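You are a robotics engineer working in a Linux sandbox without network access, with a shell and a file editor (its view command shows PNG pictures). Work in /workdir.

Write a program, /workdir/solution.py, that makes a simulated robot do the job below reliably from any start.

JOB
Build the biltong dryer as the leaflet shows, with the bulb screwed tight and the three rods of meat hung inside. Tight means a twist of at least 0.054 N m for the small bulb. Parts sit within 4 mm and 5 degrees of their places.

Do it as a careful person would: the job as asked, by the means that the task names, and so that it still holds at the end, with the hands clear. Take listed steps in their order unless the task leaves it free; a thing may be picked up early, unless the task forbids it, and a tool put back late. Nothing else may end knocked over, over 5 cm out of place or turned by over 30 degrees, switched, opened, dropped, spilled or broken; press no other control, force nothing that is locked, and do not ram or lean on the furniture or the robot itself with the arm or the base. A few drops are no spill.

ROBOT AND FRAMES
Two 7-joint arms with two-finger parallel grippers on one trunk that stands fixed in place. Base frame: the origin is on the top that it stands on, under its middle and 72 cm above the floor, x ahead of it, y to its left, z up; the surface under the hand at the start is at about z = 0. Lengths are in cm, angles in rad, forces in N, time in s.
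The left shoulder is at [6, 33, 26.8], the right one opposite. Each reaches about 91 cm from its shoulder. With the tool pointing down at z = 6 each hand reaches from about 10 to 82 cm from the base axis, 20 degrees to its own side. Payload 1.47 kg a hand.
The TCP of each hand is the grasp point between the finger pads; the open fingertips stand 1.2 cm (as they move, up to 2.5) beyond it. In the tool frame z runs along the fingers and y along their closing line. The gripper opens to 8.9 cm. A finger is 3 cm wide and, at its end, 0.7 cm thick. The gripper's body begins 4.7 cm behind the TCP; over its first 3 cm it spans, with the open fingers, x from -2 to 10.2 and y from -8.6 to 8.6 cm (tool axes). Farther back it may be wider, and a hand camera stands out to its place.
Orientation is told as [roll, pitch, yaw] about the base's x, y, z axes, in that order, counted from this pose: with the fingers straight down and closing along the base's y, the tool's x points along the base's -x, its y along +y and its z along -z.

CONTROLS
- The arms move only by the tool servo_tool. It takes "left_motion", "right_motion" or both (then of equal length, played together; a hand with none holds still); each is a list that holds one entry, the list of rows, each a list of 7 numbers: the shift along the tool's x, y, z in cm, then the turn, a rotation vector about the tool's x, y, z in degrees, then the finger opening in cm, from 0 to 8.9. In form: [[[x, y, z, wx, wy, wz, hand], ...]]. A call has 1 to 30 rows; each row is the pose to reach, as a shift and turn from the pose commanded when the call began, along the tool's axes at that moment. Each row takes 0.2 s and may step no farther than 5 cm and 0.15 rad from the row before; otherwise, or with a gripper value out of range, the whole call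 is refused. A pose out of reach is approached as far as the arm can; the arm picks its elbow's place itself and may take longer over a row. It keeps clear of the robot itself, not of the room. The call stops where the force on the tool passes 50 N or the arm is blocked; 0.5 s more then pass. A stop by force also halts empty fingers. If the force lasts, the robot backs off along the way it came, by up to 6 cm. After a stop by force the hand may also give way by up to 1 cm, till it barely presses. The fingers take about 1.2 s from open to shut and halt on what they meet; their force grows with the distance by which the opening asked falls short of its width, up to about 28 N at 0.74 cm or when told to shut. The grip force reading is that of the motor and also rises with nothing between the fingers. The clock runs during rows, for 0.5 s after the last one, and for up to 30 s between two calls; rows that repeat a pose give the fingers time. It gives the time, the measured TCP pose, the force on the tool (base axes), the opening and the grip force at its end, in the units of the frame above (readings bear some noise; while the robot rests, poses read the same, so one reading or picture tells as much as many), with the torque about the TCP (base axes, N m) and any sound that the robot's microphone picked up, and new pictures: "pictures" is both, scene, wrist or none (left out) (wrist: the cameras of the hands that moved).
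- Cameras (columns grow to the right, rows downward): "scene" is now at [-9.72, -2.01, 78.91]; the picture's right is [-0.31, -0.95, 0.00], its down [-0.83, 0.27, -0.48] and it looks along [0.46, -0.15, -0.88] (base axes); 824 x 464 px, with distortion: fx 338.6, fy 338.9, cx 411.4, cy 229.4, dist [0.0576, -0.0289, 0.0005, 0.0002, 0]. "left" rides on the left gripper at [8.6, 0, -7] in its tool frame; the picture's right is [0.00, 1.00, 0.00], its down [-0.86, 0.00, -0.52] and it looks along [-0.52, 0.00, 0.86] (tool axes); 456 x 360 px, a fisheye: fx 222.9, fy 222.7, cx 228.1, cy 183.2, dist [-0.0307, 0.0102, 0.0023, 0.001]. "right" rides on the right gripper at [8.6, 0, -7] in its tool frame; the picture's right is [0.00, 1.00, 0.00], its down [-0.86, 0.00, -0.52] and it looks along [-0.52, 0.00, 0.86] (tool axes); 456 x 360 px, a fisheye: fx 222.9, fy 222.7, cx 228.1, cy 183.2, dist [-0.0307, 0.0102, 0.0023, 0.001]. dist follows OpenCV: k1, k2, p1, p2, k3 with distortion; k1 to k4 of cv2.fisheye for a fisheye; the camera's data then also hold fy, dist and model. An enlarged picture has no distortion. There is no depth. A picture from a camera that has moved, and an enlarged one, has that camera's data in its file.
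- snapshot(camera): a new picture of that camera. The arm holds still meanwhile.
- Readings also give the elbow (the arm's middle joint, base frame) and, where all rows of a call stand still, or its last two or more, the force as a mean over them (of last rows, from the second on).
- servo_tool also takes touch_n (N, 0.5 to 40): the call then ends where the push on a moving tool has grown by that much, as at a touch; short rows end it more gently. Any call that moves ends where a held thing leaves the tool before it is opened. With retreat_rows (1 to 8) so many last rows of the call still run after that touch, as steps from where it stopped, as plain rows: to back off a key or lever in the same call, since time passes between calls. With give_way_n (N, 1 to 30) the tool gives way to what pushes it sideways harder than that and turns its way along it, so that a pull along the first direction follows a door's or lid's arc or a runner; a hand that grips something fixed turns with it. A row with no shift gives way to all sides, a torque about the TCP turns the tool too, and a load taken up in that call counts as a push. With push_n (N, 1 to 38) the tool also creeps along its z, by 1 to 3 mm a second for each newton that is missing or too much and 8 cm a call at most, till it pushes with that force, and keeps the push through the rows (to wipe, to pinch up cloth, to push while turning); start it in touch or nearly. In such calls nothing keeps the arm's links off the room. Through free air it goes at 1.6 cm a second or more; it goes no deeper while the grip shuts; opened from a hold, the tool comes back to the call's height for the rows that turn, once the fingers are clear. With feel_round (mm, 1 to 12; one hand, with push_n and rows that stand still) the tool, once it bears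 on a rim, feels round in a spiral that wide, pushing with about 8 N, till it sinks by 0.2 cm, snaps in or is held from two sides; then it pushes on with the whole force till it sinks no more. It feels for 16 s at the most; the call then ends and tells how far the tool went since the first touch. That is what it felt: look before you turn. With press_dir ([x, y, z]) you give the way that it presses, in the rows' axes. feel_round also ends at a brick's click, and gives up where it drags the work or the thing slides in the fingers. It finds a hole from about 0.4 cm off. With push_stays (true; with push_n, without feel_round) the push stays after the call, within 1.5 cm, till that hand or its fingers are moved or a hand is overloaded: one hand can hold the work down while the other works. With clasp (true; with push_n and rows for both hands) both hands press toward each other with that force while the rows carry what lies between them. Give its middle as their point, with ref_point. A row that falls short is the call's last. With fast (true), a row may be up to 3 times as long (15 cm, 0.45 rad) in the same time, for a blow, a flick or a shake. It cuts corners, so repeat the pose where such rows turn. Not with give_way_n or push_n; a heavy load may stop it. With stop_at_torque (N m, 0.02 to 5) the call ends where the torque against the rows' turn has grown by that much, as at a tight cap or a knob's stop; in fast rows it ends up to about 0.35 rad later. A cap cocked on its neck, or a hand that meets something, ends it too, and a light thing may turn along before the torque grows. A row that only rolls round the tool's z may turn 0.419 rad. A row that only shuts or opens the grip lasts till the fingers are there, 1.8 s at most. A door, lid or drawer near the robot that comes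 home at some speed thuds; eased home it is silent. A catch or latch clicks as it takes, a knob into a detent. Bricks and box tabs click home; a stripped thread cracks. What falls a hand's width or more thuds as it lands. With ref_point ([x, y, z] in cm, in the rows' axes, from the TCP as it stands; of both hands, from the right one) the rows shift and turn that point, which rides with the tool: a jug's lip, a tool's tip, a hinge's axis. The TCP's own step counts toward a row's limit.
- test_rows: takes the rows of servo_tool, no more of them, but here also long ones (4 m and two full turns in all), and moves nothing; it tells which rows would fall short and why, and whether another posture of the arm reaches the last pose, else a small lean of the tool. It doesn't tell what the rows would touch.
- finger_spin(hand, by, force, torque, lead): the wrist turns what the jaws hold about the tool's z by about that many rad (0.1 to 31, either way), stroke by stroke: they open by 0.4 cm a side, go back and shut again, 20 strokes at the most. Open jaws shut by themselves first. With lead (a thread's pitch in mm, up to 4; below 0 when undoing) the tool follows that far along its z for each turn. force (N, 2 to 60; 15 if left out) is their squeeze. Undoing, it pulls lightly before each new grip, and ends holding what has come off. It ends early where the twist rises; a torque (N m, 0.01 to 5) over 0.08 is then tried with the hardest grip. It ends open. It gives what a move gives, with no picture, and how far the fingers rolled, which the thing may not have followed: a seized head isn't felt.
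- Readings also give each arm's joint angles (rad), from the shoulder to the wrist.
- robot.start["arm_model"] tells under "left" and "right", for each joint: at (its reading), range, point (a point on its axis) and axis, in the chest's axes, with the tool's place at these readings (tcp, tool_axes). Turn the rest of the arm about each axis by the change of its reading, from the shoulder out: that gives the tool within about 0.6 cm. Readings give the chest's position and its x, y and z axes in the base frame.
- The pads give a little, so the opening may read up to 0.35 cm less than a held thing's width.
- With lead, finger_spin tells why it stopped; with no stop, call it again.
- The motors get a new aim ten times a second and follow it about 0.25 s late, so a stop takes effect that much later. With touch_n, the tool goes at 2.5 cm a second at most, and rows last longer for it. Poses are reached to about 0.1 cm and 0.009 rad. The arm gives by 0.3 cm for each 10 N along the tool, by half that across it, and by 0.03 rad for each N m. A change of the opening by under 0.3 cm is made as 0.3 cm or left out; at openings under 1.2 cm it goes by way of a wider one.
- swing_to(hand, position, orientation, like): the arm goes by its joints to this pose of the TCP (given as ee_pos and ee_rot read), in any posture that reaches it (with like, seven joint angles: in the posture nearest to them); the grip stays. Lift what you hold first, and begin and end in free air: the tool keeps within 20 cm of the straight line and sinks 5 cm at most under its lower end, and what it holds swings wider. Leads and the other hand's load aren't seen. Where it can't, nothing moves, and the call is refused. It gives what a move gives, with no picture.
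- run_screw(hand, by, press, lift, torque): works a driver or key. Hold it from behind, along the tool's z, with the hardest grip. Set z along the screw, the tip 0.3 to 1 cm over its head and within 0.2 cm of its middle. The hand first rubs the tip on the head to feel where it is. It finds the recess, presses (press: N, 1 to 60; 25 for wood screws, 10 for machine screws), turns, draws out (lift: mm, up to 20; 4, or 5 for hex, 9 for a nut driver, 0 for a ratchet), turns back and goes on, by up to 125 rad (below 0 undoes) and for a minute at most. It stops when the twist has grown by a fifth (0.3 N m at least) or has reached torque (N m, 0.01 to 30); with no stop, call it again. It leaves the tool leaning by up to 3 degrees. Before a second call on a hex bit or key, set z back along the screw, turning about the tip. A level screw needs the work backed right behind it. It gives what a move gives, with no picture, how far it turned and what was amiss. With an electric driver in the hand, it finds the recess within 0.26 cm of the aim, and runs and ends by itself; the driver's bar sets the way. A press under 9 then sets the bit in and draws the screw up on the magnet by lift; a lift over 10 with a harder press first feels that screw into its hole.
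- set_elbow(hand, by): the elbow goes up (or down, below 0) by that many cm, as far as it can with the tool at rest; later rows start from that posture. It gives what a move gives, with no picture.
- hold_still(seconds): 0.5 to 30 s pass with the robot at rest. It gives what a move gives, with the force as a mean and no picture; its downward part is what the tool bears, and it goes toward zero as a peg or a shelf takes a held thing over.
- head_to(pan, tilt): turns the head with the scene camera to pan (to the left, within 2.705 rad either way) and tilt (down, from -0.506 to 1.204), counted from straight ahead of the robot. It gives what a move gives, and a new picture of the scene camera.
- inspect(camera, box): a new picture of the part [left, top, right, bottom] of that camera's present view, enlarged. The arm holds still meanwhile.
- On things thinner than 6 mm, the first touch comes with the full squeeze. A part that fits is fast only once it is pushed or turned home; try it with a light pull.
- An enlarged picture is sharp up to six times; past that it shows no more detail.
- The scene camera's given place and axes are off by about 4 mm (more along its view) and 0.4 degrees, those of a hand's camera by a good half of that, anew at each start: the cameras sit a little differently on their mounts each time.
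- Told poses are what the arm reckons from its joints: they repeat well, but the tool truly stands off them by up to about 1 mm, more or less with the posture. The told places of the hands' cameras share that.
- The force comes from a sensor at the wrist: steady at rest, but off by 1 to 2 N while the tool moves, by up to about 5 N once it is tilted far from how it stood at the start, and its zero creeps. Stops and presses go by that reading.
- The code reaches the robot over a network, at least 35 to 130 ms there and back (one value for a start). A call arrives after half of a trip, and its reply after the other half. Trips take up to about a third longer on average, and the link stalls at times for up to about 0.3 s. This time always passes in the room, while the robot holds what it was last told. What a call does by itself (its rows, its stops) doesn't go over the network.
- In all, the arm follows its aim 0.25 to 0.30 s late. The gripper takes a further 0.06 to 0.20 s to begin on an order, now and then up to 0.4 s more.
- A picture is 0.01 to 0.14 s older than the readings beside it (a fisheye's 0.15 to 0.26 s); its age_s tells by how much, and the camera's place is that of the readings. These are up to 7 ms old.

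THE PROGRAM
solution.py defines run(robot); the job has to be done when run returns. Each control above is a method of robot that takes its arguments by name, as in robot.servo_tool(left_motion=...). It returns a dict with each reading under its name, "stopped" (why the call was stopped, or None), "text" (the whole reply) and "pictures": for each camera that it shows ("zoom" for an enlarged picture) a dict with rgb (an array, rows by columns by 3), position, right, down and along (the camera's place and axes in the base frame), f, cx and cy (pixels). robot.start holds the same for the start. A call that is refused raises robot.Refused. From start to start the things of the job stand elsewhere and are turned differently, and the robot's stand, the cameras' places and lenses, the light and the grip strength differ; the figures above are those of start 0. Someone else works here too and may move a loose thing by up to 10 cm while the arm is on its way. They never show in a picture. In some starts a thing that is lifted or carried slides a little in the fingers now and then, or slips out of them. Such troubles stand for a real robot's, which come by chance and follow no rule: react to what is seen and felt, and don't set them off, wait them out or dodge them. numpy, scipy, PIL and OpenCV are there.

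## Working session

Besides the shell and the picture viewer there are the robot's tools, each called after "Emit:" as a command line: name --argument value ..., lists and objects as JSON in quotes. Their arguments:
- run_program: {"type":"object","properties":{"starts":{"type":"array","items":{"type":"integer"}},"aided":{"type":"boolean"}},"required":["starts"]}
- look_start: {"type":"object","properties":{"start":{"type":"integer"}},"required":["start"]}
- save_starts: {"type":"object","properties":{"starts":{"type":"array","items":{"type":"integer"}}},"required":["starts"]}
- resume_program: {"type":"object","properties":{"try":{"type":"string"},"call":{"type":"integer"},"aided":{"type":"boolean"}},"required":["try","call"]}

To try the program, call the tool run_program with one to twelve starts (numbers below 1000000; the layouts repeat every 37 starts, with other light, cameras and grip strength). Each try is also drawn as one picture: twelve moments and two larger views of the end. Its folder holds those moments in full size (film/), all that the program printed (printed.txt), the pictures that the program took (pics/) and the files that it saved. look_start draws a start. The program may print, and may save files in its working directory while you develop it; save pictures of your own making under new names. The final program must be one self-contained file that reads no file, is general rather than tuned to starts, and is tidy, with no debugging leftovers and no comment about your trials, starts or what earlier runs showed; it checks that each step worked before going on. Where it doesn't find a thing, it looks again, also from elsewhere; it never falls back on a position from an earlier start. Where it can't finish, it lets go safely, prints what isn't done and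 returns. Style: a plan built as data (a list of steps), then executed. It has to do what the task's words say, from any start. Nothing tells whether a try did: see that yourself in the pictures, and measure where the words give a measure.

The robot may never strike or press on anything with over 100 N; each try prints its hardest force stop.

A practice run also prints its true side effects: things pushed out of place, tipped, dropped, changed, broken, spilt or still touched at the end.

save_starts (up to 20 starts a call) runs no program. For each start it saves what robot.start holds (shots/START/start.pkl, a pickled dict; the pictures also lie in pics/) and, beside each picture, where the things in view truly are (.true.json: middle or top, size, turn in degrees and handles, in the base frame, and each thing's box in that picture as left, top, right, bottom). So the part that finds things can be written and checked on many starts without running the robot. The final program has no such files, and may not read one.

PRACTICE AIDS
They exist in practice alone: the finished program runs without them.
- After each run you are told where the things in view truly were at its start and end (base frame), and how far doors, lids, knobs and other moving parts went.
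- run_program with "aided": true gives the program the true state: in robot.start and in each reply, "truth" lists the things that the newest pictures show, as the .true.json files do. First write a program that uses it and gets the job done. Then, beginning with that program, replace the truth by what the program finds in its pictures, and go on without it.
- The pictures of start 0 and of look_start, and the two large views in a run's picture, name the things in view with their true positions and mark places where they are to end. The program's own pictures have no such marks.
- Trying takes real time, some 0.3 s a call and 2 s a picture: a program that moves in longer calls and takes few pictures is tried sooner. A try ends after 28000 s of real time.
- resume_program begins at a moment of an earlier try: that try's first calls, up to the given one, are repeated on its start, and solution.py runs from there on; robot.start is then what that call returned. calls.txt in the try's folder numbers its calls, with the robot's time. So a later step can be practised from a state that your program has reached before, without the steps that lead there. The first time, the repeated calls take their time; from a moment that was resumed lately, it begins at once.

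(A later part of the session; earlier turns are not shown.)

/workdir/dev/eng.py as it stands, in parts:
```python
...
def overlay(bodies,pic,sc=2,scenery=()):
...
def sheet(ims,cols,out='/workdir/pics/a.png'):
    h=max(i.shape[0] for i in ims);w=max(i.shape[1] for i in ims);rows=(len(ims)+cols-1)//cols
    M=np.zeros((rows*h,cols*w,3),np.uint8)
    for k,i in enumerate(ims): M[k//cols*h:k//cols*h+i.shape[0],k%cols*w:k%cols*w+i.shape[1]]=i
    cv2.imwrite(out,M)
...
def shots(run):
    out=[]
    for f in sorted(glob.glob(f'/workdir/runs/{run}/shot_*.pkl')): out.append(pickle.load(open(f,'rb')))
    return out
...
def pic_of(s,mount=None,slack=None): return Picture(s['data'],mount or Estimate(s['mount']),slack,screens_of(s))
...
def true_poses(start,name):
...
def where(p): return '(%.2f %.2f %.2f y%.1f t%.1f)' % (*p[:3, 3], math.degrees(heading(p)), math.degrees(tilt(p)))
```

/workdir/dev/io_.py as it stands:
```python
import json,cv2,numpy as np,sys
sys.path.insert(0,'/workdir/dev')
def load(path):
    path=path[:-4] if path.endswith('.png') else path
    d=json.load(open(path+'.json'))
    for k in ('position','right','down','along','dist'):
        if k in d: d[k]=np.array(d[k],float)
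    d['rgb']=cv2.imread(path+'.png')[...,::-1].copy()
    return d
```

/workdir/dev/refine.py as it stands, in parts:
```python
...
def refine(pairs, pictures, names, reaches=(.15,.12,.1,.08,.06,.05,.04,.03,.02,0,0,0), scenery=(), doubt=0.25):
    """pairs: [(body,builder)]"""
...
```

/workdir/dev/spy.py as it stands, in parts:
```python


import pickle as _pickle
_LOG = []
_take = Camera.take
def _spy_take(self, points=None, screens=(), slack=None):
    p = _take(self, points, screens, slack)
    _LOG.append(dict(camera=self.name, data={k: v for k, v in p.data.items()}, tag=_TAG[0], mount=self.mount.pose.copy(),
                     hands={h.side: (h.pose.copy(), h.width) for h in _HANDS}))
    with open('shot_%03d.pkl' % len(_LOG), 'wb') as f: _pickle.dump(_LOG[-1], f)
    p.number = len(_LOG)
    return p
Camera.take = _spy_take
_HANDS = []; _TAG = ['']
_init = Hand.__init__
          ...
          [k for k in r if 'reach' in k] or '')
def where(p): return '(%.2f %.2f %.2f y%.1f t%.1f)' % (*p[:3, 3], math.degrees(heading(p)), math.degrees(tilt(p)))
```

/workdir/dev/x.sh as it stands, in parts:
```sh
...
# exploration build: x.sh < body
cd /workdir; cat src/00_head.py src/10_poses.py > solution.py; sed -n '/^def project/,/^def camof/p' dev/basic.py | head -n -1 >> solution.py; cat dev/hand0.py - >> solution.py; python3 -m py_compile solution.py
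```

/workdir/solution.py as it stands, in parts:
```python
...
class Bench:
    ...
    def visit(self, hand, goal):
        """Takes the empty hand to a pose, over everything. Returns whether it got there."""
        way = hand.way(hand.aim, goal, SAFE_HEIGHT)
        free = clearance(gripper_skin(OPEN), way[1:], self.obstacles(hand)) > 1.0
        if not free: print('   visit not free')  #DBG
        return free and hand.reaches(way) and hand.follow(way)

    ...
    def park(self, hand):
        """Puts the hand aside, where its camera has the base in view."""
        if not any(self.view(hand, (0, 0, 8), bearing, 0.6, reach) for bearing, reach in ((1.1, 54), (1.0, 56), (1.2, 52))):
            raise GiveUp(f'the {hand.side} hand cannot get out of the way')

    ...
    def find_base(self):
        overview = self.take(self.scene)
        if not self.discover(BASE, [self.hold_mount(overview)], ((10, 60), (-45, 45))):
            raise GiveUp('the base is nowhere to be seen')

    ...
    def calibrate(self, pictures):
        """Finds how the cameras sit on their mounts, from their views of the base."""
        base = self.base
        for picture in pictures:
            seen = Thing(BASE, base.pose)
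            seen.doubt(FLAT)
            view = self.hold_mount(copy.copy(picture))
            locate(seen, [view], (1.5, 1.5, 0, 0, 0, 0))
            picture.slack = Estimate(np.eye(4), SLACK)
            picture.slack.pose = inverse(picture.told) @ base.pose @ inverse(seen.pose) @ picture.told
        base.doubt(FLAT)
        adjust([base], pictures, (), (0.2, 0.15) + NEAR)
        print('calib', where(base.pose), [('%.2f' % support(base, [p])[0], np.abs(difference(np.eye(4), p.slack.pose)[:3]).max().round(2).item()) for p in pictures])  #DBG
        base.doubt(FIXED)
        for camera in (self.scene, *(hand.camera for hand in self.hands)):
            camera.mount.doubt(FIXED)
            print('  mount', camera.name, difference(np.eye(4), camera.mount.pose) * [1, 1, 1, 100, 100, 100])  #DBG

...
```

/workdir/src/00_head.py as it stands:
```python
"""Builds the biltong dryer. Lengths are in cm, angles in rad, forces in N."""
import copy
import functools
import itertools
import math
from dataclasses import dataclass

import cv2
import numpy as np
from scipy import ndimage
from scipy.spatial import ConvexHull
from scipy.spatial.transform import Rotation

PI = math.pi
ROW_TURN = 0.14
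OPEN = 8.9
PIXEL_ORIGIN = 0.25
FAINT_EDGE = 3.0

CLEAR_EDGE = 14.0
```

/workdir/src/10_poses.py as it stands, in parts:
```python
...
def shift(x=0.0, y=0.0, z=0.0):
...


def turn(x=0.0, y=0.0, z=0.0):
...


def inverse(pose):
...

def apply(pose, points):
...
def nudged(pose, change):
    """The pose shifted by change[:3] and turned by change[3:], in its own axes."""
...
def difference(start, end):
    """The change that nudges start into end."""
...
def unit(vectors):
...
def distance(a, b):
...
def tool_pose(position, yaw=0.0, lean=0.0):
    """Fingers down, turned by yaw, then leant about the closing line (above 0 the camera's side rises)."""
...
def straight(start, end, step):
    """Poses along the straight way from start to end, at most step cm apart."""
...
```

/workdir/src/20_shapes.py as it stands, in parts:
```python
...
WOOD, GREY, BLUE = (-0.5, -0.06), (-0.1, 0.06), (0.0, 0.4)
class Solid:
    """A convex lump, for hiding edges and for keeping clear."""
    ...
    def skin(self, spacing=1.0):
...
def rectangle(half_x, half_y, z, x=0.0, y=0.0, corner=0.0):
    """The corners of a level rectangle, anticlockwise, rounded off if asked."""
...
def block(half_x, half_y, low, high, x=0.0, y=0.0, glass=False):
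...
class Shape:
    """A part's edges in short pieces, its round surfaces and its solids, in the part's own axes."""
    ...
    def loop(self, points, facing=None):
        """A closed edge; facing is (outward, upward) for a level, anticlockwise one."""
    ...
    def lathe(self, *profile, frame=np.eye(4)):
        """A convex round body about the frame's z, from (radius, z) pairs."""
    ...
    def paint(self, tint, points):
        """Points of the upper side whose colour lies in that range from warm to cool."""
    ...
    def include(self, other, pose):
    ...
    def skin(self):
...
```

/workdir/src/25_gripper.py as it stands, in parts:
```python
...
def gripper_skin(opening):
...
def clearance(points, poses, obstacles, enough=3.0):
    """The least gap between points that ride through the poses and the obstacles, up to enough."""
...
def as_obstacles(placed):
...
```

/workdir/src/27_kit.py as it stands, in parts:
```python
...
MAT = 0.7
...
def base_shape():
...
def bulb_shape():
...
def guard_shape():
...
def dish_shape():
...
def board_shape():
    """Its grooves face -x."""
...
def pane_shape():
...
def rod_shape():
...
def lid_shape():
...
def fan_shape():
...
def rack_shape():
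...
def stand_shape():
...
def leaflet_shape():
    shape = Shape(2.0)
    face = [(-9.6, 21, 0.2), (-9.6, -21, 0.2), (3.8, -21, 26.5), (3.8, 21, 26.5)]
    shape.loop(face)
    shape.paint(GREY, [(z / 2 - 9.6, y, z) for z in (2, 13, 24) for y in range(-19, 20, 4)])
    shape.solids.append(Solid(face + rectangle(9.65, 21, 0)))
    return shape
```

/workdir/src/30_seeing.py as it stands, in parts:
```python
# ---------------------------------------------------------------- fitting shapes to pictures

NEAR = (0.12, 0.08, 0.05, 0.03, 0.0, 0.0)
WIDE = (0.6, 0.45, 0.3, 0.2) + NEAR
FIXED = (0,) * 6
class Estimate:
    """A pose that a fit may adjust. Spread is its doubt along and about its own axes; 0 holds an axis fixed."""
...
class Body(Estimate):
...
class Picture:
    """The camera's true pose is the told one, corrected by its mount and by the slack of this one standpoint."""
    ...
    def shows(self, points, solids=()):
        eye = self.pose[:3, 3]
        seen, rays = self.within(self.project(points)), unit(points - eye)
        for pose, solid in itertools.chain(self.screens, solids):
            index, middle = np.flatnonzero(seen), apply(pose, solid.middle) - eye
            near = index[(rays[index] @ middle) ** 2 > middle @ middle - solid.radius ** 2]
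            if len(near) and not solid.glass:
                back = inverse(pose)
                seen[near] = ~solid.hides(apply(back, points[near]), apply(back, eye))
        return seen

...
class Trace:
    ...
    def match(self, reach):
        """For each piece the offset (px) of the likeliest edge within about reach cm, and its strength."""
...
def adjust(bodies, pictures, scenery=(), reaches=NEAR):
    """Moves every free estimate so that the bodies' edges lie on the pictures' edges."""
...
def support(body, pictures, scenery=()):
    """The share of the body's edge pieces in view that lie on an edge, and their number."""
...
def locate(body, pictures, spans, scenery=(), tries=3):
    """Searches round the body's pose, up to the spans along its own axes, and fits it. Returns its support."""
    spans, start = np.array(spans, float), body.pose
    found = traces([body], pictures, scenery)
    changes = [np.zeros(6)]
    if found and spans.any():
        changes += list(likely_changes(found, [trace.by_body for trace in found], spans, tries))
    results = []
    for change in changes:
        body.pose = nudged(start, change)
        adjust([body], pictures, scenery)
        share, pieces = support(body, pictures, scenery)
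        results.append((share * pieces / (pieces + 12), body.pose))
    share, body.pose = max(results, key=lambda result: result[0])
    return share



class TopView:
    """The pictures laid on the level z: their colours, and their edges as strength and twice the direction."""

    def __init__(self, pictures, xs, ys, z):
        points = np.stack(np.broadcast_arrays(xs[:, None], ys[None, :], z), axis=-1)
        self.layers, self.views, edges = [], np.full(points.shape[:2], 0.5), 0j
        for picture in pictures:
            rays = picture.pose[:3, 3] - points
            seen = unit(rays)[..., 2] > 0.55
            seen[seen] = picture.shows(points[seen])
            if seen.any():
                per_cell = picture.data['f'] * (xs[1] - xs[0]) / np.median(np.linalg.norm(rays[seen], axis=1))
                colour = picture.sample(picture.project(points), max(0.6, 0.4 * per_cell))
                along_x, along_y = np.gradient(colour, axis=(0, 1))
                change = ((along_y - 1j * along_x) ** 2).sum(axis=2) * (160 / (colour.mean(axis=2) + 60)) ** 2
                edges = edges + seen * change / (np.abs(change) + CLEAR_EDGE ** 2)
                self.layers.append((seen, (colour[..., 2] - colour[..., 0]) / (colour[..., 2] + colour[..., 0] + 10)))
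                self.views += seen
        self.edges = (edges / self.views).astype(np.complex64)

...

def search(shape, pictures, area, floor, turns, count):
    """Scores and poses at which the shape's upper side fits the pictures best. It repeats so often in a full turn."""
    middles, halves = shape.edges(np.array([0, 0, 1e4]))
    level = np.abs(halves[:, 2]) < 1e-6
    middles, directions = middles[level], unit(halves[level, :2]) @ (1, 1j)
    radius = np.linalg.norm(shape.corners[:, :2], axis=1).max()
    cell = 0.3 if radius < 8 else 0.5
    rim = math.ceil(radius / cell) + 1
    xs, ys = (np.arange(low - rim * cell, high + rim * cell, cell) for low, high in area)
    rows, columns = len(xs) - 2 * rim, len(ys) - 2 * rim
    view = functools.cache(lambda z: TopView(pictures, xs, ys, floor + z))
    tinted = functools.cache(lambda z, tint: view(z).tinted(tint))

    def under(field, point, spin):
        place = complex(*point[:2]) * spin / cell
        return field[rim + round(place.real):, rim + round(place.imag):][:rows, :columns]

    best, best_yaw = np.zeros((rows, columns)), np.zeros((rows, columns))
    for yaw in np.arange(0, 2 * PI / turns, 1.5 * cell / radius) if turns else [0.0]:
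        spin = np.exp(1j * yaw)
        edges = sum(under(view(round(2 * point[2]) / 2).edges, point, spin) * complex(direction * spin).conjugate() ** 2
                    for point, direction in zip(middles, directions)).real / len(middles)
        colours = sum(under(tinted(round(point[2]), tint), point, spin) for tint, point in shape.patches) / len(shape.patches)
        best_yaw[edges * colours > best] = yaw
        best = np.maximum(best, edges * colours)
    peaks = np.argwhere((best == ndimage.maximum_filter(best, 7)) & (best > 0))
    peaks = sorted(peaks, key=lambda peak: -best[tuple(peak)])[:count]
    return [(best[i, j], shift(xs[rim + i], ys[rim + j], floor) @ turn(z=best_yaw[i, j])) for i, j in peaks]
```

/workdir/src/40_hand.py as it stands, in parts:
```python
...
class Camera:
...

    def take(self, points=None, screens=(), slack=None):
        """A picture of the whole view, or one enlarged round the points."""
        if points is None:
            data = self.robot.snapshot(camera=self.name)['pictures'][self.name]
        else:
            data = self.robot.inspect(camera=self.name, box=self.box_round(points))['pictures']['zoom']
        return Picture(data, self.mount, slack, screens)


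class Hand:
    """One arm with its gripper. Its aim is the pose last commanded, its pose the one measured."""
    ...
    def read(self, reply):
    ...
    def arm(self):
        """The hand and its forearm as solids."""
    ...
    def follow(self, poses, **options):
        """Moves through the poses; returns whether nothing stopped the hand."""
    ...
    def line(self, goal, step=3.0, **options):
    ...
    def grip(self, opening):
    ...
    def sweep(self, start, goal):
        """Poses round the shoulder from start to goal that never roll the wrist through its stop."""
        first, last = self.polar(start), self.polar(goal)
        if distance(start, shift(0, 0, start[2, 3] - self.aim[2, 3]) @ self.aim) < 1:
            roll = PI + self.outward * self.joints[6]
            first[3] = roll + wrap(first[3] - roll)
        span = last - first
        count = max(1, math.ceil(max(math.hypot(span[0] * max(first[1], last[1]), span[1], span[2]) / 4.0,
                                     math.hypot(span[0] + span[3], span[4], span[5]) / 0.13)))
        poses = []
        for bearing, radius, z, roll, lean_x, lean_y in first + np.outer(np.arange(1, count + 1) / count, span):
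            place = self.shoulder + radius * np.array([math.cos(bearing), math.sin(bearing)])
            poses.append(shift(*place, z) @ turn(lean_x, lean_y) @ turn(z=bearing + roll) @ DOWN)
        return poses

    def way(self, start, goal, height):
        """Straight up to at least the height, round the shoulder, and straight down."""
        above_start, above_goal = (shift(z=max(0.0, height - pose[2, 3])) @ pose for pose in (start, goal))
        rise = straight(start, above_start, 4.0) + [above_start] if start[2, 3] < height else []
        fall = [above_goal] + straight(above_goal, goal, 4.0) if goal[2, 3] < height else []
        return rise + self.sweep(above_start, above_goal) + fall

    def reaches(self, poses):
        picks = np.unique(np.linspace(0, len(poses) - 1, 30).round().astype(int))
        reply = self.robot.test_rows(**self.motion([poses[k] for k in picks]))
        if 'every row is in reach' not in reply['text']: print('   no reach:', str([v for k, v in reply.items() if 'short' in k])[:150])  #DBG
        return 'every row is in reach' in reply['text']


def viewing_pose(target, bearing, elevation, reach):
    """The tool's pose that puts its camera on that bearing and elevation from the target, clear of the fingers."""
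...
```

View /workdir/pics/a.png

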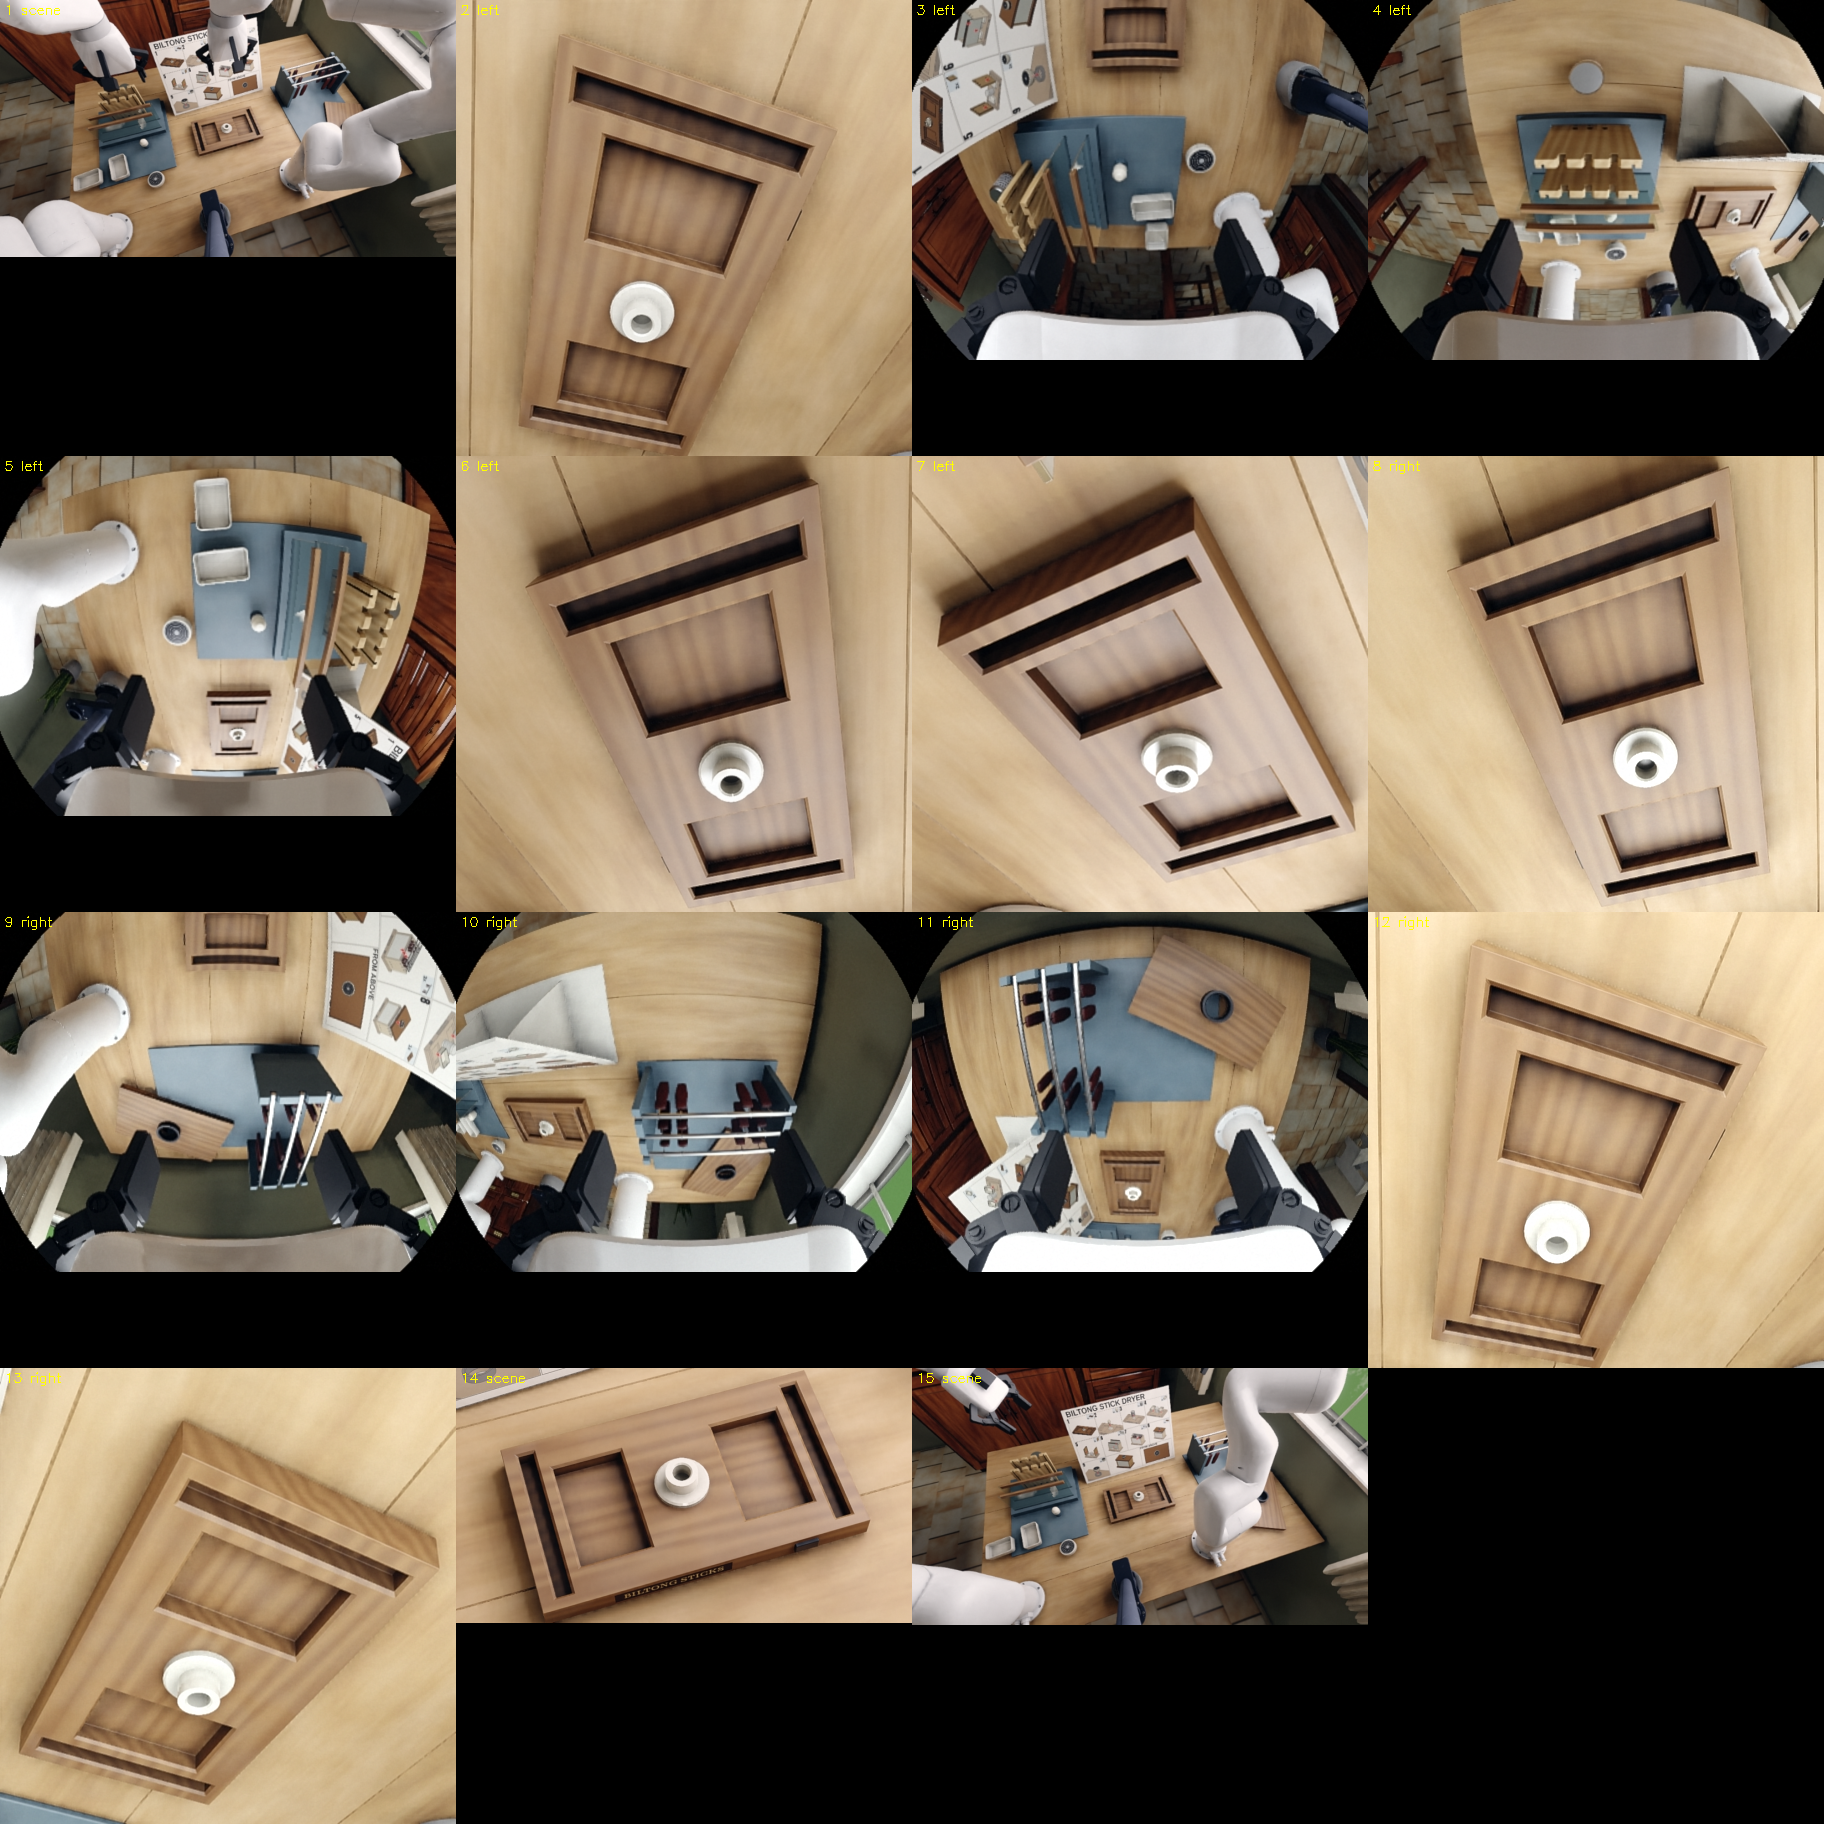

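```bash
cd /workdir && cat dev/refine.py | head -50; cat > dev/t8.py <<'E'
exec(open('/workdir/dev/eng.py').read())
S=shots('014_start1')
M={'scene':[-0.324,-0.421,0.7,.00188,-.00127,.00144],'left':[-0.052,-0.064,-0.432,-.00198,.00121,.00119],'right':[-0.473,0.175,0.047,.00315,-.00481,-.00161]}
P=[pic_of(S[k-1],Estimate(nudged(np.eye(4),np.array(M[S[k-1]['camera']])))) for k in (3,4,9,10,11,15)]
b=Body(leaflet_shape(),true_poses(1,'leaflet')[0]); print(where(b.pose))
sheet([overlay([b],p,1.3 if p.rgb.shape[1]<500 else 1.3)[:470,-600 if p.rgb.shape[1]<500 else 200:][:,:600] for p in P],3)
E
python3 dev/t8.py
```

```text
np.set_printoptions(precision=4,suppress=True,linewidth=160)
def refine(pairs, pictures, names, reaches=(.15,.12,.1,.08,.06,.05,.04,.03,.02,0,0,0), scenery=(), doubt=0.25):
    """pairs: [(body,builder)]"""
    bodies=[b for b,_ in pairs]; builder={id(b):f for b,f in pairs}
    free = {id(e): e for e in (*bodies, *(p.mount for p in pictures), *(p.slack for p in pictures)) if e.spread.any()}
    column = {key: 6 * k for k, key in enumerate(free)}
    n0=6*len(free); D0={n:D[n] for n in names}
    stiffness = np.concatenate([1 / np.maximum(e.spread, 1e-6) ** 2 for e in free.values()]+[np.full(len(names),1/doubt**2)])
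    for reach in reaches:
        for b in bodies: b.shape=builder[id(b)]()
        pert={}
        for n in names:
            D[n]+=1e-5
            for f in set(builder.values()): pert[n,f]=f()
            D[n]-=1e-5
        S=[];O=[];ST=[];W=[];N=[]
        for t in traces(bodies,pictures,scenery):
            slope=np.zeros((len(t.points),len(stiffness)))
            for e,part in ((t.body,t.by_body),(t.picture.mount,t.by_camera),(t.picture.slack,t.by_camera)):
                if id(e) in column: slope[:,column[id(e)]:column[id(e)]+6]=part
            eye=(inverse(t.body.pose)@t.picture.pose)[:3,3]
            m0=t.body.shape.edges(eye)[0]
            idx=[np.argmin(np.abs(m0-p).sum(1)) for p in t.points]
            for k,n in enumerate(names):
                m1=pert[n,builder[id(t.body)]].edges(eye)[0]
                if m1.shape==m0.shape:
                    d=(m1-m0)[idx]/1e-5
                    if np.abs(d).max()<50: slope[:,n0+k]=(d*t.by_body[:,:3]).sum(1)
            o,s,w=t.match(reach)
            S.append(slope);O.append(o);ST.append(s);W.append(w);N.append(t.noise)
        slope=np.vstack(S);offset,strength,width,noise=map(np.concatenate,(O,ST,W,N))
        pull=np.concatenate([difference(e.pose,e.prior) for e in free.values()]+[[D0[n]-D[n] for n in names]])
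        change=np.zeros(len(stiffness))
        for tight in (1,.7,.5,.5):
            miss=(offset-slope@change)/np.maximum(width*tight,noise)
            weight=strength/(1+miss**2/2)**2/(2*noise)**2
            H=slope.T@(slope*weight[:,None])+np.diag(stiffness)
            change=np.linalg.solve(H,slope.T@(weight*offset)+stiffness*pull)
        for key,e in free.items(): e.pose=nudged(e.pose,change[column[key]:column[key]+6])
        for k,n in enumerate(names): D[n]+=change[n0+k]
    for b in bodies: b.shape=builder[id(b)]()
    sd=np.sqrt(np.diag(np.linalg.inv(H)))[n0:]
    print(', '.join('%s=%.3f(%.3f)'%(n,D[n],s) for n,s in zip(names,sd)))
    for b in bodies: print('  body',difference(np.eye(4),b.pose),support(b,pictures,scenery))
(55.70 -14.80 0.05 y3.0 t0.0)
```

View /workdir/pics/a.png

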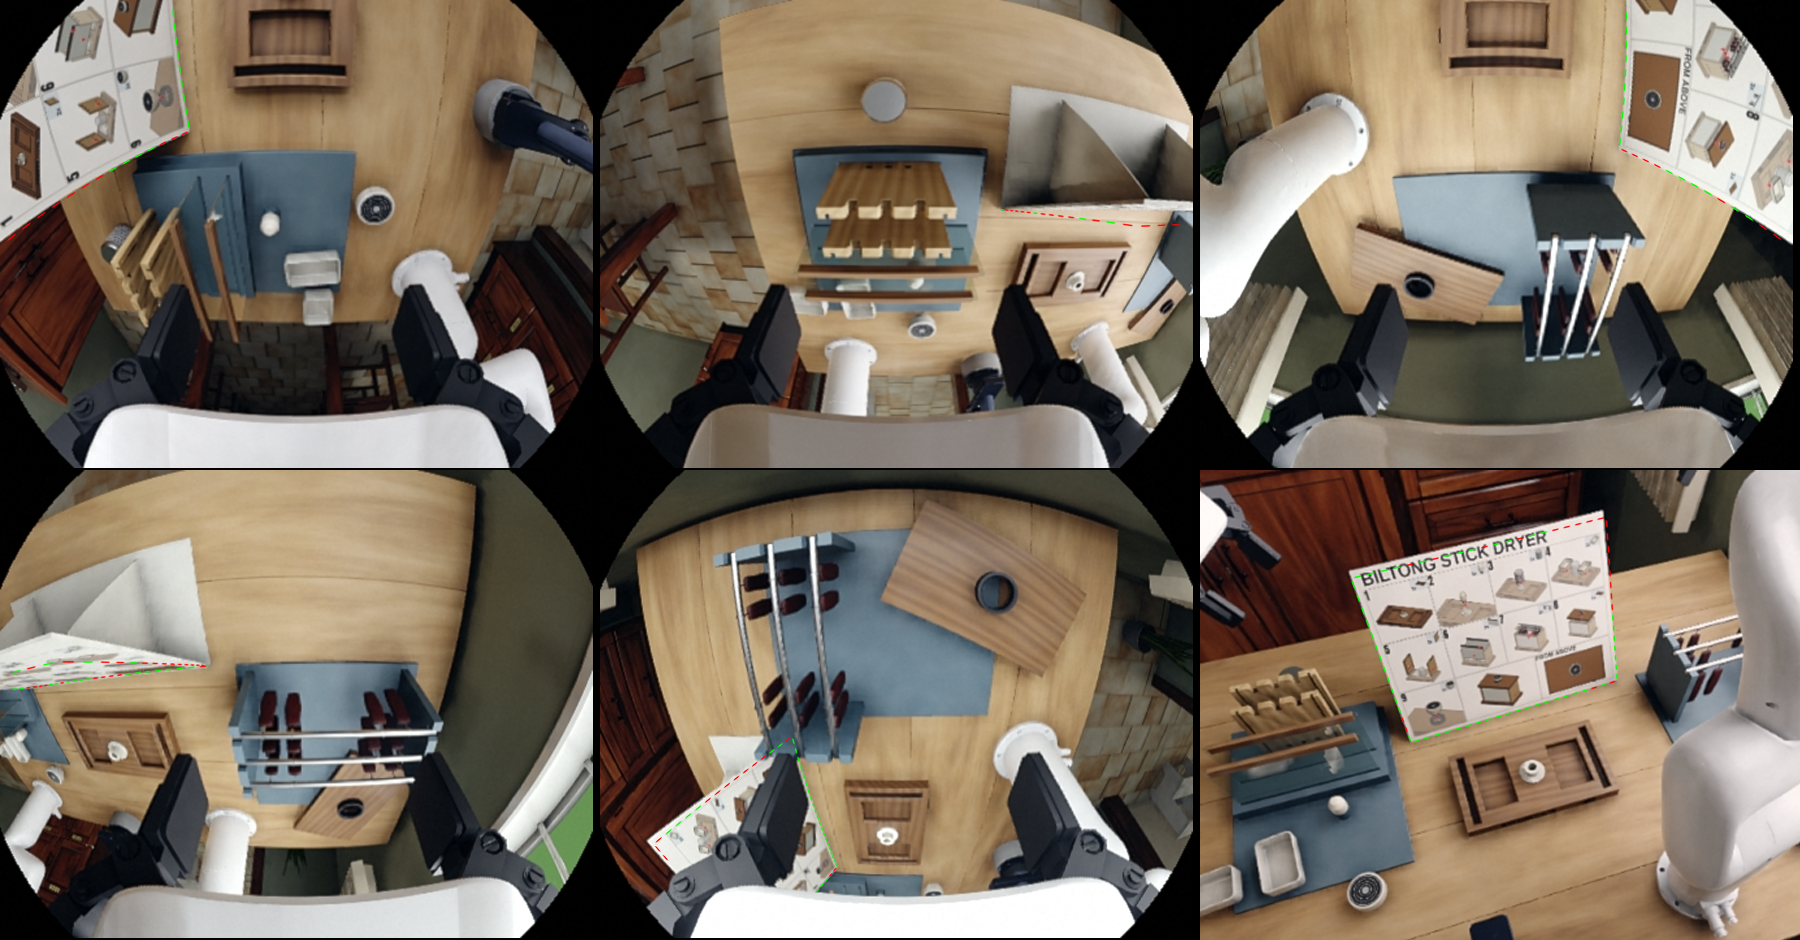

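```bash
cd /workdir && cat > dev/t8.py <<'E'
exec(open('/workdir/dev/eng.py').read())
exec(open('/workdir/dev/refine.py').read())
S=shots('014_start1')
M={'scene':[-0.324,-0.421,0.7,.00188,-.00127,.00144],'left':[-0.052,-0.064,-0.432,-.00198,.00121,.00119],'right':[-0.473,0.175,0.047,.00315,-.00481,-.00161]}
P=[pic_of(S[k-1],Estimate(nudged(np.eye(4),np.array(M[S[k-1]['camera']])))) for k in (3,4,9,10,11,15)]
D=dict(x0=-9.6,x1=5.3,z=26.3,w=21.,xb=9.6)
def mk():
    shape = Shape(2.0)
    face = [(D['x0'], D['w'], 0.2), (D['x0'], -D['w'], 0.2), (D['x1'], -D['w'], D['z']), (D['x1'], D['w'], D['z'])]
    shape.loop(face)
    foot=[face[0],(D['xb'],D['w'],.2),(D['xb'],-D['w'],.2),face[1]]
    for a,b in zip(foot,foot[1:]): shape.line(a,b)
    shape.solids.append(Solid(face + list(np.array(face)+(.3,0,-.1))))
    return shape
b=Body(mk(),true_poses(1,'leaflet')[0],(.05,.1,0,0,0,.01))
refine([(b,mk)],P,list(D),(.6,.5,.4,.3,.2,.1,0,0),doubt=1)
sheet([overlay([b],p,1.3 if p.rgb.shape[1]<500 else 1.3)[:470,-600 if p.rgb.shape[1]<500 else 200:][:,:600] for p in P],3)
E
python3 dev/t8.py
```

```text
x0=-9.592(0.056), x1=5.731(0.057), z=26.436(0.035), w=21.183(0.021), xb=9.615(0.062)
  body [ 55.7033 -14.8446   0.05    -0.      -0.       0.0488] (0.7129337539432177, 317)
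```

```bash
cd /workdir && python3 - <<'E'
import re
p='src/27_kit.py'; s=open(p).read()
s=s.replace("""    face = [(-9.6, 21, 0.2), (-9.6, -21, 0.2), (3.8, -21, 26.5), (3.8, 21, 26.5)]
    shape.loop(face)
    shape.paint(GREY, [(z / 2 - 9.6, y, z) for z in (2, 13, 24) for y in range(-19, 20, 4)])
    shape.solids.append(Solid(face + rectangle(9.65, 21, 0)))
""","""    face = [(-9.6, 21.1, 0.2), (-9.6, -21.1, 0.2), (5.7, -21.1, 26.5), (5.7, 21.1, 26.5)]
    shape.loop(face)
    shape.paint(GREY, [(0.58 * z - 9.6, y, z) for z in (2, 13, 24) for y in range(-19, 20, 4)])
    shape.solids.append(Solid(face + rectangle(9.6, 21.1, 0)))
""")
open(p,'w').write(s)

p='src/30_seeing.py'; s=open(p).read()
s=s.replace("""            index, middle = np.flatnonzero(seen), apply(pose, solid.middle) - eye
            near = index[(rays[index] @ middle) ** 2 > middle @ middle - solid.radius ** 2]
""","""            middle = apply(pose, solid.middle) - eye
            near = np.flatnonzero(seen & ((rays @ middle) ** 2 > middle @ middle - solid.radius ** 2))
""")
s=s.replace("def __init__(self, pictures, xs, ys, z):","def __init__(self, pictures, solids, xs, ys, z):")
s=s.replace("seen[seen] = picture.shows(points[seen])","seen[seen] = picture.shows(points[seen], solids)")
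s=s.replace("def search(shape, pictures, area, floor, turns, count):","def search(shape, pictures, scenery, area, floor, turns, count):")
s=s.replace("    view = functools.cache(lambda z: TopView(pictures, xs, ys, floor + z))","    solids = [entry for body in scenery for entry in body.placed()]\n    view = functools.cache(lambda z: TopView(pictures, solids, xs, ys, floor + z))")
s=s.replace("    return share\n\n\n\nclass TopView","    return share\n\n\nclass TopView")
open(p,'w').write(s)

p='src/00_head.py'; s=open(p).read()
s=s.replace("FAINT_EDGE = 3.0\n\nCLEAR_EDGE = 14.0\n","FAINT_EDGE = 3.0\nCLEAR_EDGE = 14.0\n\n\n")
open(p,'w').write(s)
E
cat > src/45_kinds.py <<'E'


# ---------------------------------------------------------------- kinds of things

FLAT = (1, 1, 0.05, 0.002, 0.002, 0.05)
LOOSE = (1, 1, 0.4, 0.12, 0.12, 0.1)
SEATED = (0.4, 0.4, 0.15, 0.02, 0.02, 0.02)


@dataclass(eq=False)
class Kind:
    """turns is how often the shape repeats in a full turn (0: round); a holder has contents, with their poses in it."""
    name: str
    shape: Shape
    turns: int
    doubt: tuple
    floor: float = 0.0
    contents: tuple = ()

    def likenesses(self):
        """The turns that leave such a thing looking the same."""
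        count = self.turns or 24
        return [turn(z=2 * PI * k / count) for k in range(count)]


BASE = Kind('base', base_shape(), 2, FLAT)
BULB = Kind('bulb', bulb_shape(), 0, SEATED)
GUARD = Kind('guard', guard_shape(), 0, LOOSE, MAT / 2)
DISH = Kind('dish', dish_shape(), 2, LOOSE, MAT / 2)
BOARD = Kind('end board', board_shape(), 1, SEATED)
PANE = Kind('pane', pane_shape(), 2, SEATED)
ROD = Kind('rod', rod_shape(), 2, (0.4, 0.4, 0.15, 0.02, 0, 0.02))
LID = Kind('lid', lid_shape(), 2, (1, 1, 0.4, 0.04, 0.04, 0.1), MAT)
FAN = Kind('fan', fan_shape(), 0, LOOSE, MAT / 2)
LEAFLET = Kind('leaflet', leaflet_shape(), 1, FLAT)
RACK = Kind('rack', rack_shape(), 1, FLAT, contents=(
    (BULB, shift(-4.4, -4.0, 0.8)), (PANE, shift(1.0, 0, MAT)), (PANE, shift(5.2, 0, MAT)),
    (BOARD, shift(9.6, 0, MAT)), (BOARD, shift(14.2, 0, MAT))))
STAND = Kind('rod stand', stand_shape(), 1, FLAT, contents=tuple((ROD, shift(x, 0, 3.6)) for x in (5.0, 9.2, 13.4)))


class Thing(Body):
    """Its riders stand in or on it and go where it goes. A built-in thing has its place on the base."""

    def __init__(self, kind, pose=np.eye(4), holder=None):
        super().__init__(kind.shape, pose)
        self.kind, self.holder, self.place = kind, holder, None
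        self.riders = [Thing(member, pose @ seat, self) for member, seat in kind.contents]

    def doubt(self, spread):
        super().doubt(spread)
        if spread is not FIXED and not self.kind.turns:
            self.spread[5] = 0

    @property
    def corners(self):
        return apply(self.pose, self.shape.corners)

    @property
    def group(self):
        return [self] + self.riders

    def whole(self):
        """A stand-in that has the shape of this thing with its riders."""
        stand_in = copy.copy(self)
        stand_in.shape = Shape()
        for member in self.group:
            stand_in.shape.include(member.shape, inverse(self.pose) @ member.pose)
        stand_in.doubt(self.kind.doubt)
        return stand_in

    def move_to(self, pose):
        motion = pose @ inverse(self.pose)
        for member in self.group:
            member.pose = motion @ member.pose

    def ride(self, holder):
        if self.holder:
            self.holder.riders.remove(self)
        if holder:
            holder.riders.append(self)
        self.holder = holder
E
cat > src/50_bench.py <<'E'


# ---------------------------------------------------------------- the bench: what stands where

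TABLE = ((-2, 72), (-78, 78))
SAFE_HEIGHT = 31.0
WALL_BEHIND_STAND = 17.5
SLACK = (0.04, 0.04, 0.04, 0.001, 0.001, 0.001)
WANTED = (RACK, STAND, LEAFLET, LID, FAN, DISH, DISH, GUARD)
# Views for the left hand, mirrored for the right: offset from the base's middle, bearing, elevation, distance.
FIRST_VIEWS = (((0, 0, 2), -1.3, 1.1, 32), ((0, 27, 0), -PI / 2, 1.15, 41), ((20, 36, 0), 0, 1.2, 41),
               ((-2, 38, 0), PI / 2, 1.3, 41), ((0, 0, 2), 1.3, 1.0, 32))
MORE_VIEWS = (((-10, 25, 0), 0, 1.05, 43), ((30, 40, 0), -PI / 2, 1.3, 41), ((5, 55, 0), -0.8, 1.2, 41),
              ((-12, 55, 0), 0, 1.05, 43), ((10, 25, 0), 0.8, 1.3, 41))


class GiveUp(Exception):
    """The job cannot go on."""


class Mishap(Exception):
    """This attempt at a step has failed."""


def robot_mounts():
    shape = Shape()
    for x, y, radius, height in ((6, 33, 5.0, 34), (6, -33, 5.0, 34), (0, 0, 5.0, 80)):
        shape.lathe((6.5, 0), (6.5, 1.2), frame=shift(x, y))
        shape.lathe((radius, 1.2), (radius, height), frame=shift(x, y))
    return Body(shape, np.eye(4))


def as_told(picture):
    """The same picture, with nothing about its camera left to adjust."""
    return Picture(picture.data, Estimate(picture.mount.pose), None, picture.screens)


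class Bench:
    def __init__(self, robot):
        self.robot = robot
        self.hands = [Hand(robot, 'left'), Hand(robot, 'right')]
        self.scene = Camera(robot, 'scene', (0.5, 0.5, 1.0, 0.008, 0.008, 0.008))
        self.mounts = robot_mounts()
        self.room = [block(200, 200, -10, 0)]
        self.base = Thing(BASE)
        self.things = []

    def all(self, kind):
        return [thing for thing in self.things if thing.kind is kind]

    def other(self, hand):
        return self.hands[1 - self.hands.index(hand)]

    def scenery(self, *without):
        return [self.mounts] + [thing for thing in self.things if thing not in without]

    def obstacles(self, hand, *without):
        placed = [entry for body in self.scenery(*without) for entry in body.placed()]
        return as_obstacles(placed + self.other(hand).arm() + [(np.eye(4), solid) for solid in self.room])

    def take(self, camera, points=None):
        return camera.take(points, [entry for hand in self.hands for entry in hand.placed()])

    def route(self, hand, start, goal, points, obstacles, lowest=0.0):
        """The lowest way from start to goal on which the points, riding with the tool, pass everything; or None."""
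        lowest = max(lowest, start[2, 3], goal[2, 3])
        for height, lead in itertools.product(lowest + np.arange(0, 36, 3.0), (0.0, 10.0)):
            rise, across, fall = hand.way(start, goal, height, lead)
            if clearance(points, across, obstacles, 1.6) > 1.5:
                return rise + across + fall
        return None

    def visit(self, hand, goal):
        """Takes the empty hand to a pose. Returns whether it got there."""
        way = self.route(hand, hand.aim, goal, gripper_skin(hand.opening), self.obstacles(hand), SAFE_HEIGHT)
        if not way: print('   visit not free')  #DBG
        return bool(way) and hand.reaches(way) and hand.follow(way)

    def view(self, hand, offset, bearing, elevation, reach):
        target = self.base.pose[:3, 3] + np.multiply(offset, (1, hand.outward, 1))
        return self.visit(hand, viewing_pose(target, bearing * hand.outward, elevation, reach))

    def park(self, hand):
        """Puts the hand aside, where its camera sees the base between the open fingers."""
        x, y = self.base.pose[:2, 3] + (0, 35 * hand.outward)
        for radius in (28, 32, 37):
            ahead = hand.shoulder[0] + math.sqrt(max(radius ** 2 - (y - hand.shoulder[1]) ** 2, 18 ** 2))
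            goal = tool_pose((ahead, y, 36), math.atan2(-35 * hand.outward, x - ahead), -0.35)
            if distance(hand.pose, goal) < 3 and np.linalg.norm(difference(hand.pose, goal)[3:]) < 0.2 or self.visit(hand, goal):
                if hand.opening != OPEN:
                    hand.grip(OPEN)
                return
        raise GiveUp(f'the {hand.side} hand cannot get out of the way')

    def seek(self, thing, pictures, area=TABLE):
        """Puts the thing where it matches the pictures best, clear of all others. Returns whether it matches anywhere."""
        kind, stand_in, scenery = thing.kind, thing.whole(), self.scenery(*thing.group)
        others = as_obstacles([entry for body in scenery for entry in body.placed()])
        upper = kind.shape.skin[kind.shape.skin[:, 2] > 0.6 * kind.shape.skin[:, 2].max()]
        footprint = np.vstack([upper * (1, 1, share) + (0, 0, 0.8) for share in (0.2, 0.6, 1.0)])
        matches = []
        for score, pose in search(stand_in.shape, pictures, scenery, area, kind.floor, kind.turns, 10):
            if score > 0.05 and len(matches) < 3 and clearance(footprint, [pose], others, 0.0) > -0.05:
                stand_in.pose = pose
                stand_in.doubt(kind.doubt)
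                adjust([stand_in], pictures, scenery, WIDE)
                share = locate(stand_in, pictures, (0, 0.15 * kind.shape.corners[:, 1].max(), 0, 0, 0, 0), scenery, 1)
                matches.append((score * share, stand_in.pose))
                print('   cand', kind.name, '%.2f %.2f' % (score, share), where(stand_in.pose))  #DBG
        rating, pose = max(matches, key=lambda match: match[0], default=(0, None))
        if rating > 0.05:
            thing.move_to(pose)
            self.things += [member for member in thing.group if member not in self.things]
        return rating > 0.05

    def find_base(self):
        for pan, tilt_down in ((None, None), (0.0, 1.1), (-0.5, 1.0), (0.5, 1.0)):
            if pan is not None:
                self.scene.point(pan, tilt_down)
            if self.seek(self.base, [as_told(self.take(self.scene))], ((10, 60), (-45, 45))):
                return
        raise GiveUp('the base is nowhere to be seen')

    def calibrate(self, pictures):
        """Finds how the cameras sit on their mounts, from their views of the base."""
        base = self.base
        for picture in pictures:
            seen = base.whole()
            locate(seen, [as_told(picture)], (1.5, 1.5, 0, 0, 0, 0))
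            picture.slack = Estimate(np.eye(4), SLACK)
            picture.slack.pose = inverse(picture.told) @ base.pose @ inverse(seen.pose) @ picture.told
        base.doubt(FLAT)
        adjust([base], pictures, (), (0.2, 0.15) + NEAR)
        print('calib', where(base.pose), [('%.2f' % support(base, [p])[0], np.abs(difference(np.eye(4), p.slack.pose)[:3]).max().round(2).item()) for p in pictures])  #DBG
        for estimate in (base, self.scene.mount, *(hand.camera.mount for hand in self.hands)):
            estimate.doubt(FIXED)

    def tour(self, views):
        """Lets each hand look round its side. Returns the close pictures of the base and the wide ones."""
        close, wide = [], []
        self.park(self.hands[1])
        for hand in self.hands:
            for offset, bearing, elevation, reach in views:
                if self.view(hand, offset, bearing, elevation, reach):
                    if reach < 35:
                        close.append(self.take(hand.camera, self.base.corners))
                    else:
                        wide.append(self.take(hand.camera))
            self.park(hand)
            close.append(self.take(hand.camera, self.base.corners))
        return close + [self.take(self.scene, self.base.corners)], wide + [self.take(self.scene)]

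    def survey(self):
        self.find_base()
        close, wide = self.tour(FIRST_VIEWS)
        self.calibrate(close)
        missing = [thing for thing in map(Thing, WANTED) if not self.seek(thing, wide)]
        for stand in self.all(STAND):
            self.room.append(block(200, 10, 0, 100, y=stand.pose[1, 3] - WALL_BEHIND_STAND - 10))
        if missing:
            wide += self.tour(MORE_VIEWS)[1]
            for thing in missing:
                self.seek(thing, wide)
E
python3 - <<'E'
p='/workdir/src/40_hand.py'; s=open(p).read()
a=s.index("    def way(self"); b=s.index("    def reaches(")
s=s[:a]+'''    def way(self, start, goal, height, lead):
        """Straight up to the height, lead cm towards the goal, on round the shoulder, and straight down."""
        above_start, above_goal = (shift(z=height - pose[2, 3]) @ pose for pose in (start, goal))
        ahead = shift(*lead * unit(above_goal[:3, 3] - above_start[:3, 3])) @ above_start
        across = straight(above_start, ahead, 4.0) + self.sweep(ahead, above_goal)
        return straight(start, above_start, 4.0) + [above_start], across, [above_goal] + straight(above_goal, goal, 4.0)

'''+s[b:]
s=s.replace('''        if distance(start, shift(0, 0, start[2, 3] - self.aim[2, 3]) @ self.aim) < 1:
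            roll = PI + self.outward * self.joints[6]
''','''        if np.linalg.norm(difference(start, self.aim)[3:]) < 0.05:
            roll = PI + self.outward * self.joints[6]
''')
s=s.replace('''    def take(self, points=None, screens=(), slack=None):''','''    def point(self, pan, tilt_down):
        """Turns the head that carries this camera."""
        self.told = Picture(self.robot.head_to(pan=pan, tilt=tilt_down)['pictures'][self.name], self.mount).told

    def take(self, points=None, screens=()):''')
s=s.replace("return Picture(data, self.mount, slack, screens)","return Picture(data, self.mount, None, screens)")
s=s.replace("\n# ----------","\n\n# ----------",1)
open(p,'w').write(s)
p='/workdir/dev/spy.py'; s=open(p).read()
s=s.replace("points=None, screens=(), slack=None","points=None, screens=()").replace("_take(self, points, screens, slack)","_take(self, points, screens)")
open(p,'w').write(s)
E
grep -n "joints\[6\]" -B3 -A3 src/40_hand.py; grep -h "j7" runs/014*/printed.txt
```

```text
106-        """Poses round the shoulder from start to goal that never roll the wrist through its stop."""
107-        first, last = self.polar(start), self.polar(goal)
108-        if np.linalg.norm(difference(start, self.aim)[3:]) < 0.05:
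109:            roll = PI + self.outward * self.joints[6]
110-            first[3] = roll + wrap(first[3] - roll)
111-        span = last - first
112-        count = max(1, math.ceil(max(math.hypot(span[0] * max(first[1], last[1]), span[1], span[2]) / 4.0,
 28.3 [46.33, 15.95, 38.16] [0.002, -0.653, -2.044] F [0.4, 0.1, 0.5] T [0.05, 0.0, -0.02] w 8.88 elb [10.98, 32.72, 56.2] j7 1.168  
 50.9 [46.35, -43.81, 38.2] [-0.003, -0.648, 2.045] F [0.2, 0.2, 1.1] T [-0.08, 0.02, 0.03] w 8.88 elb [19.99, -33.9, 53.1] j7 0.497  
 30.7 [45.63, 15.89, 38.11] [0.0, -0.651, -2.04] F [0.1, 0.0, -0.9] T [-0.01, 0.04, -0.01] w 8.88 elb [10.19, 33.2, 56.29] j7 1.183  
 52.8 [45.65, -43.75, 38.08] [-0.002, -0.649, 2.046] F [0.8, 0.2, -0.5] T [0.02, 0.08, 0.05] w 8.88 elb [18.81, -34.3, 53.6] j7 0.518  
```

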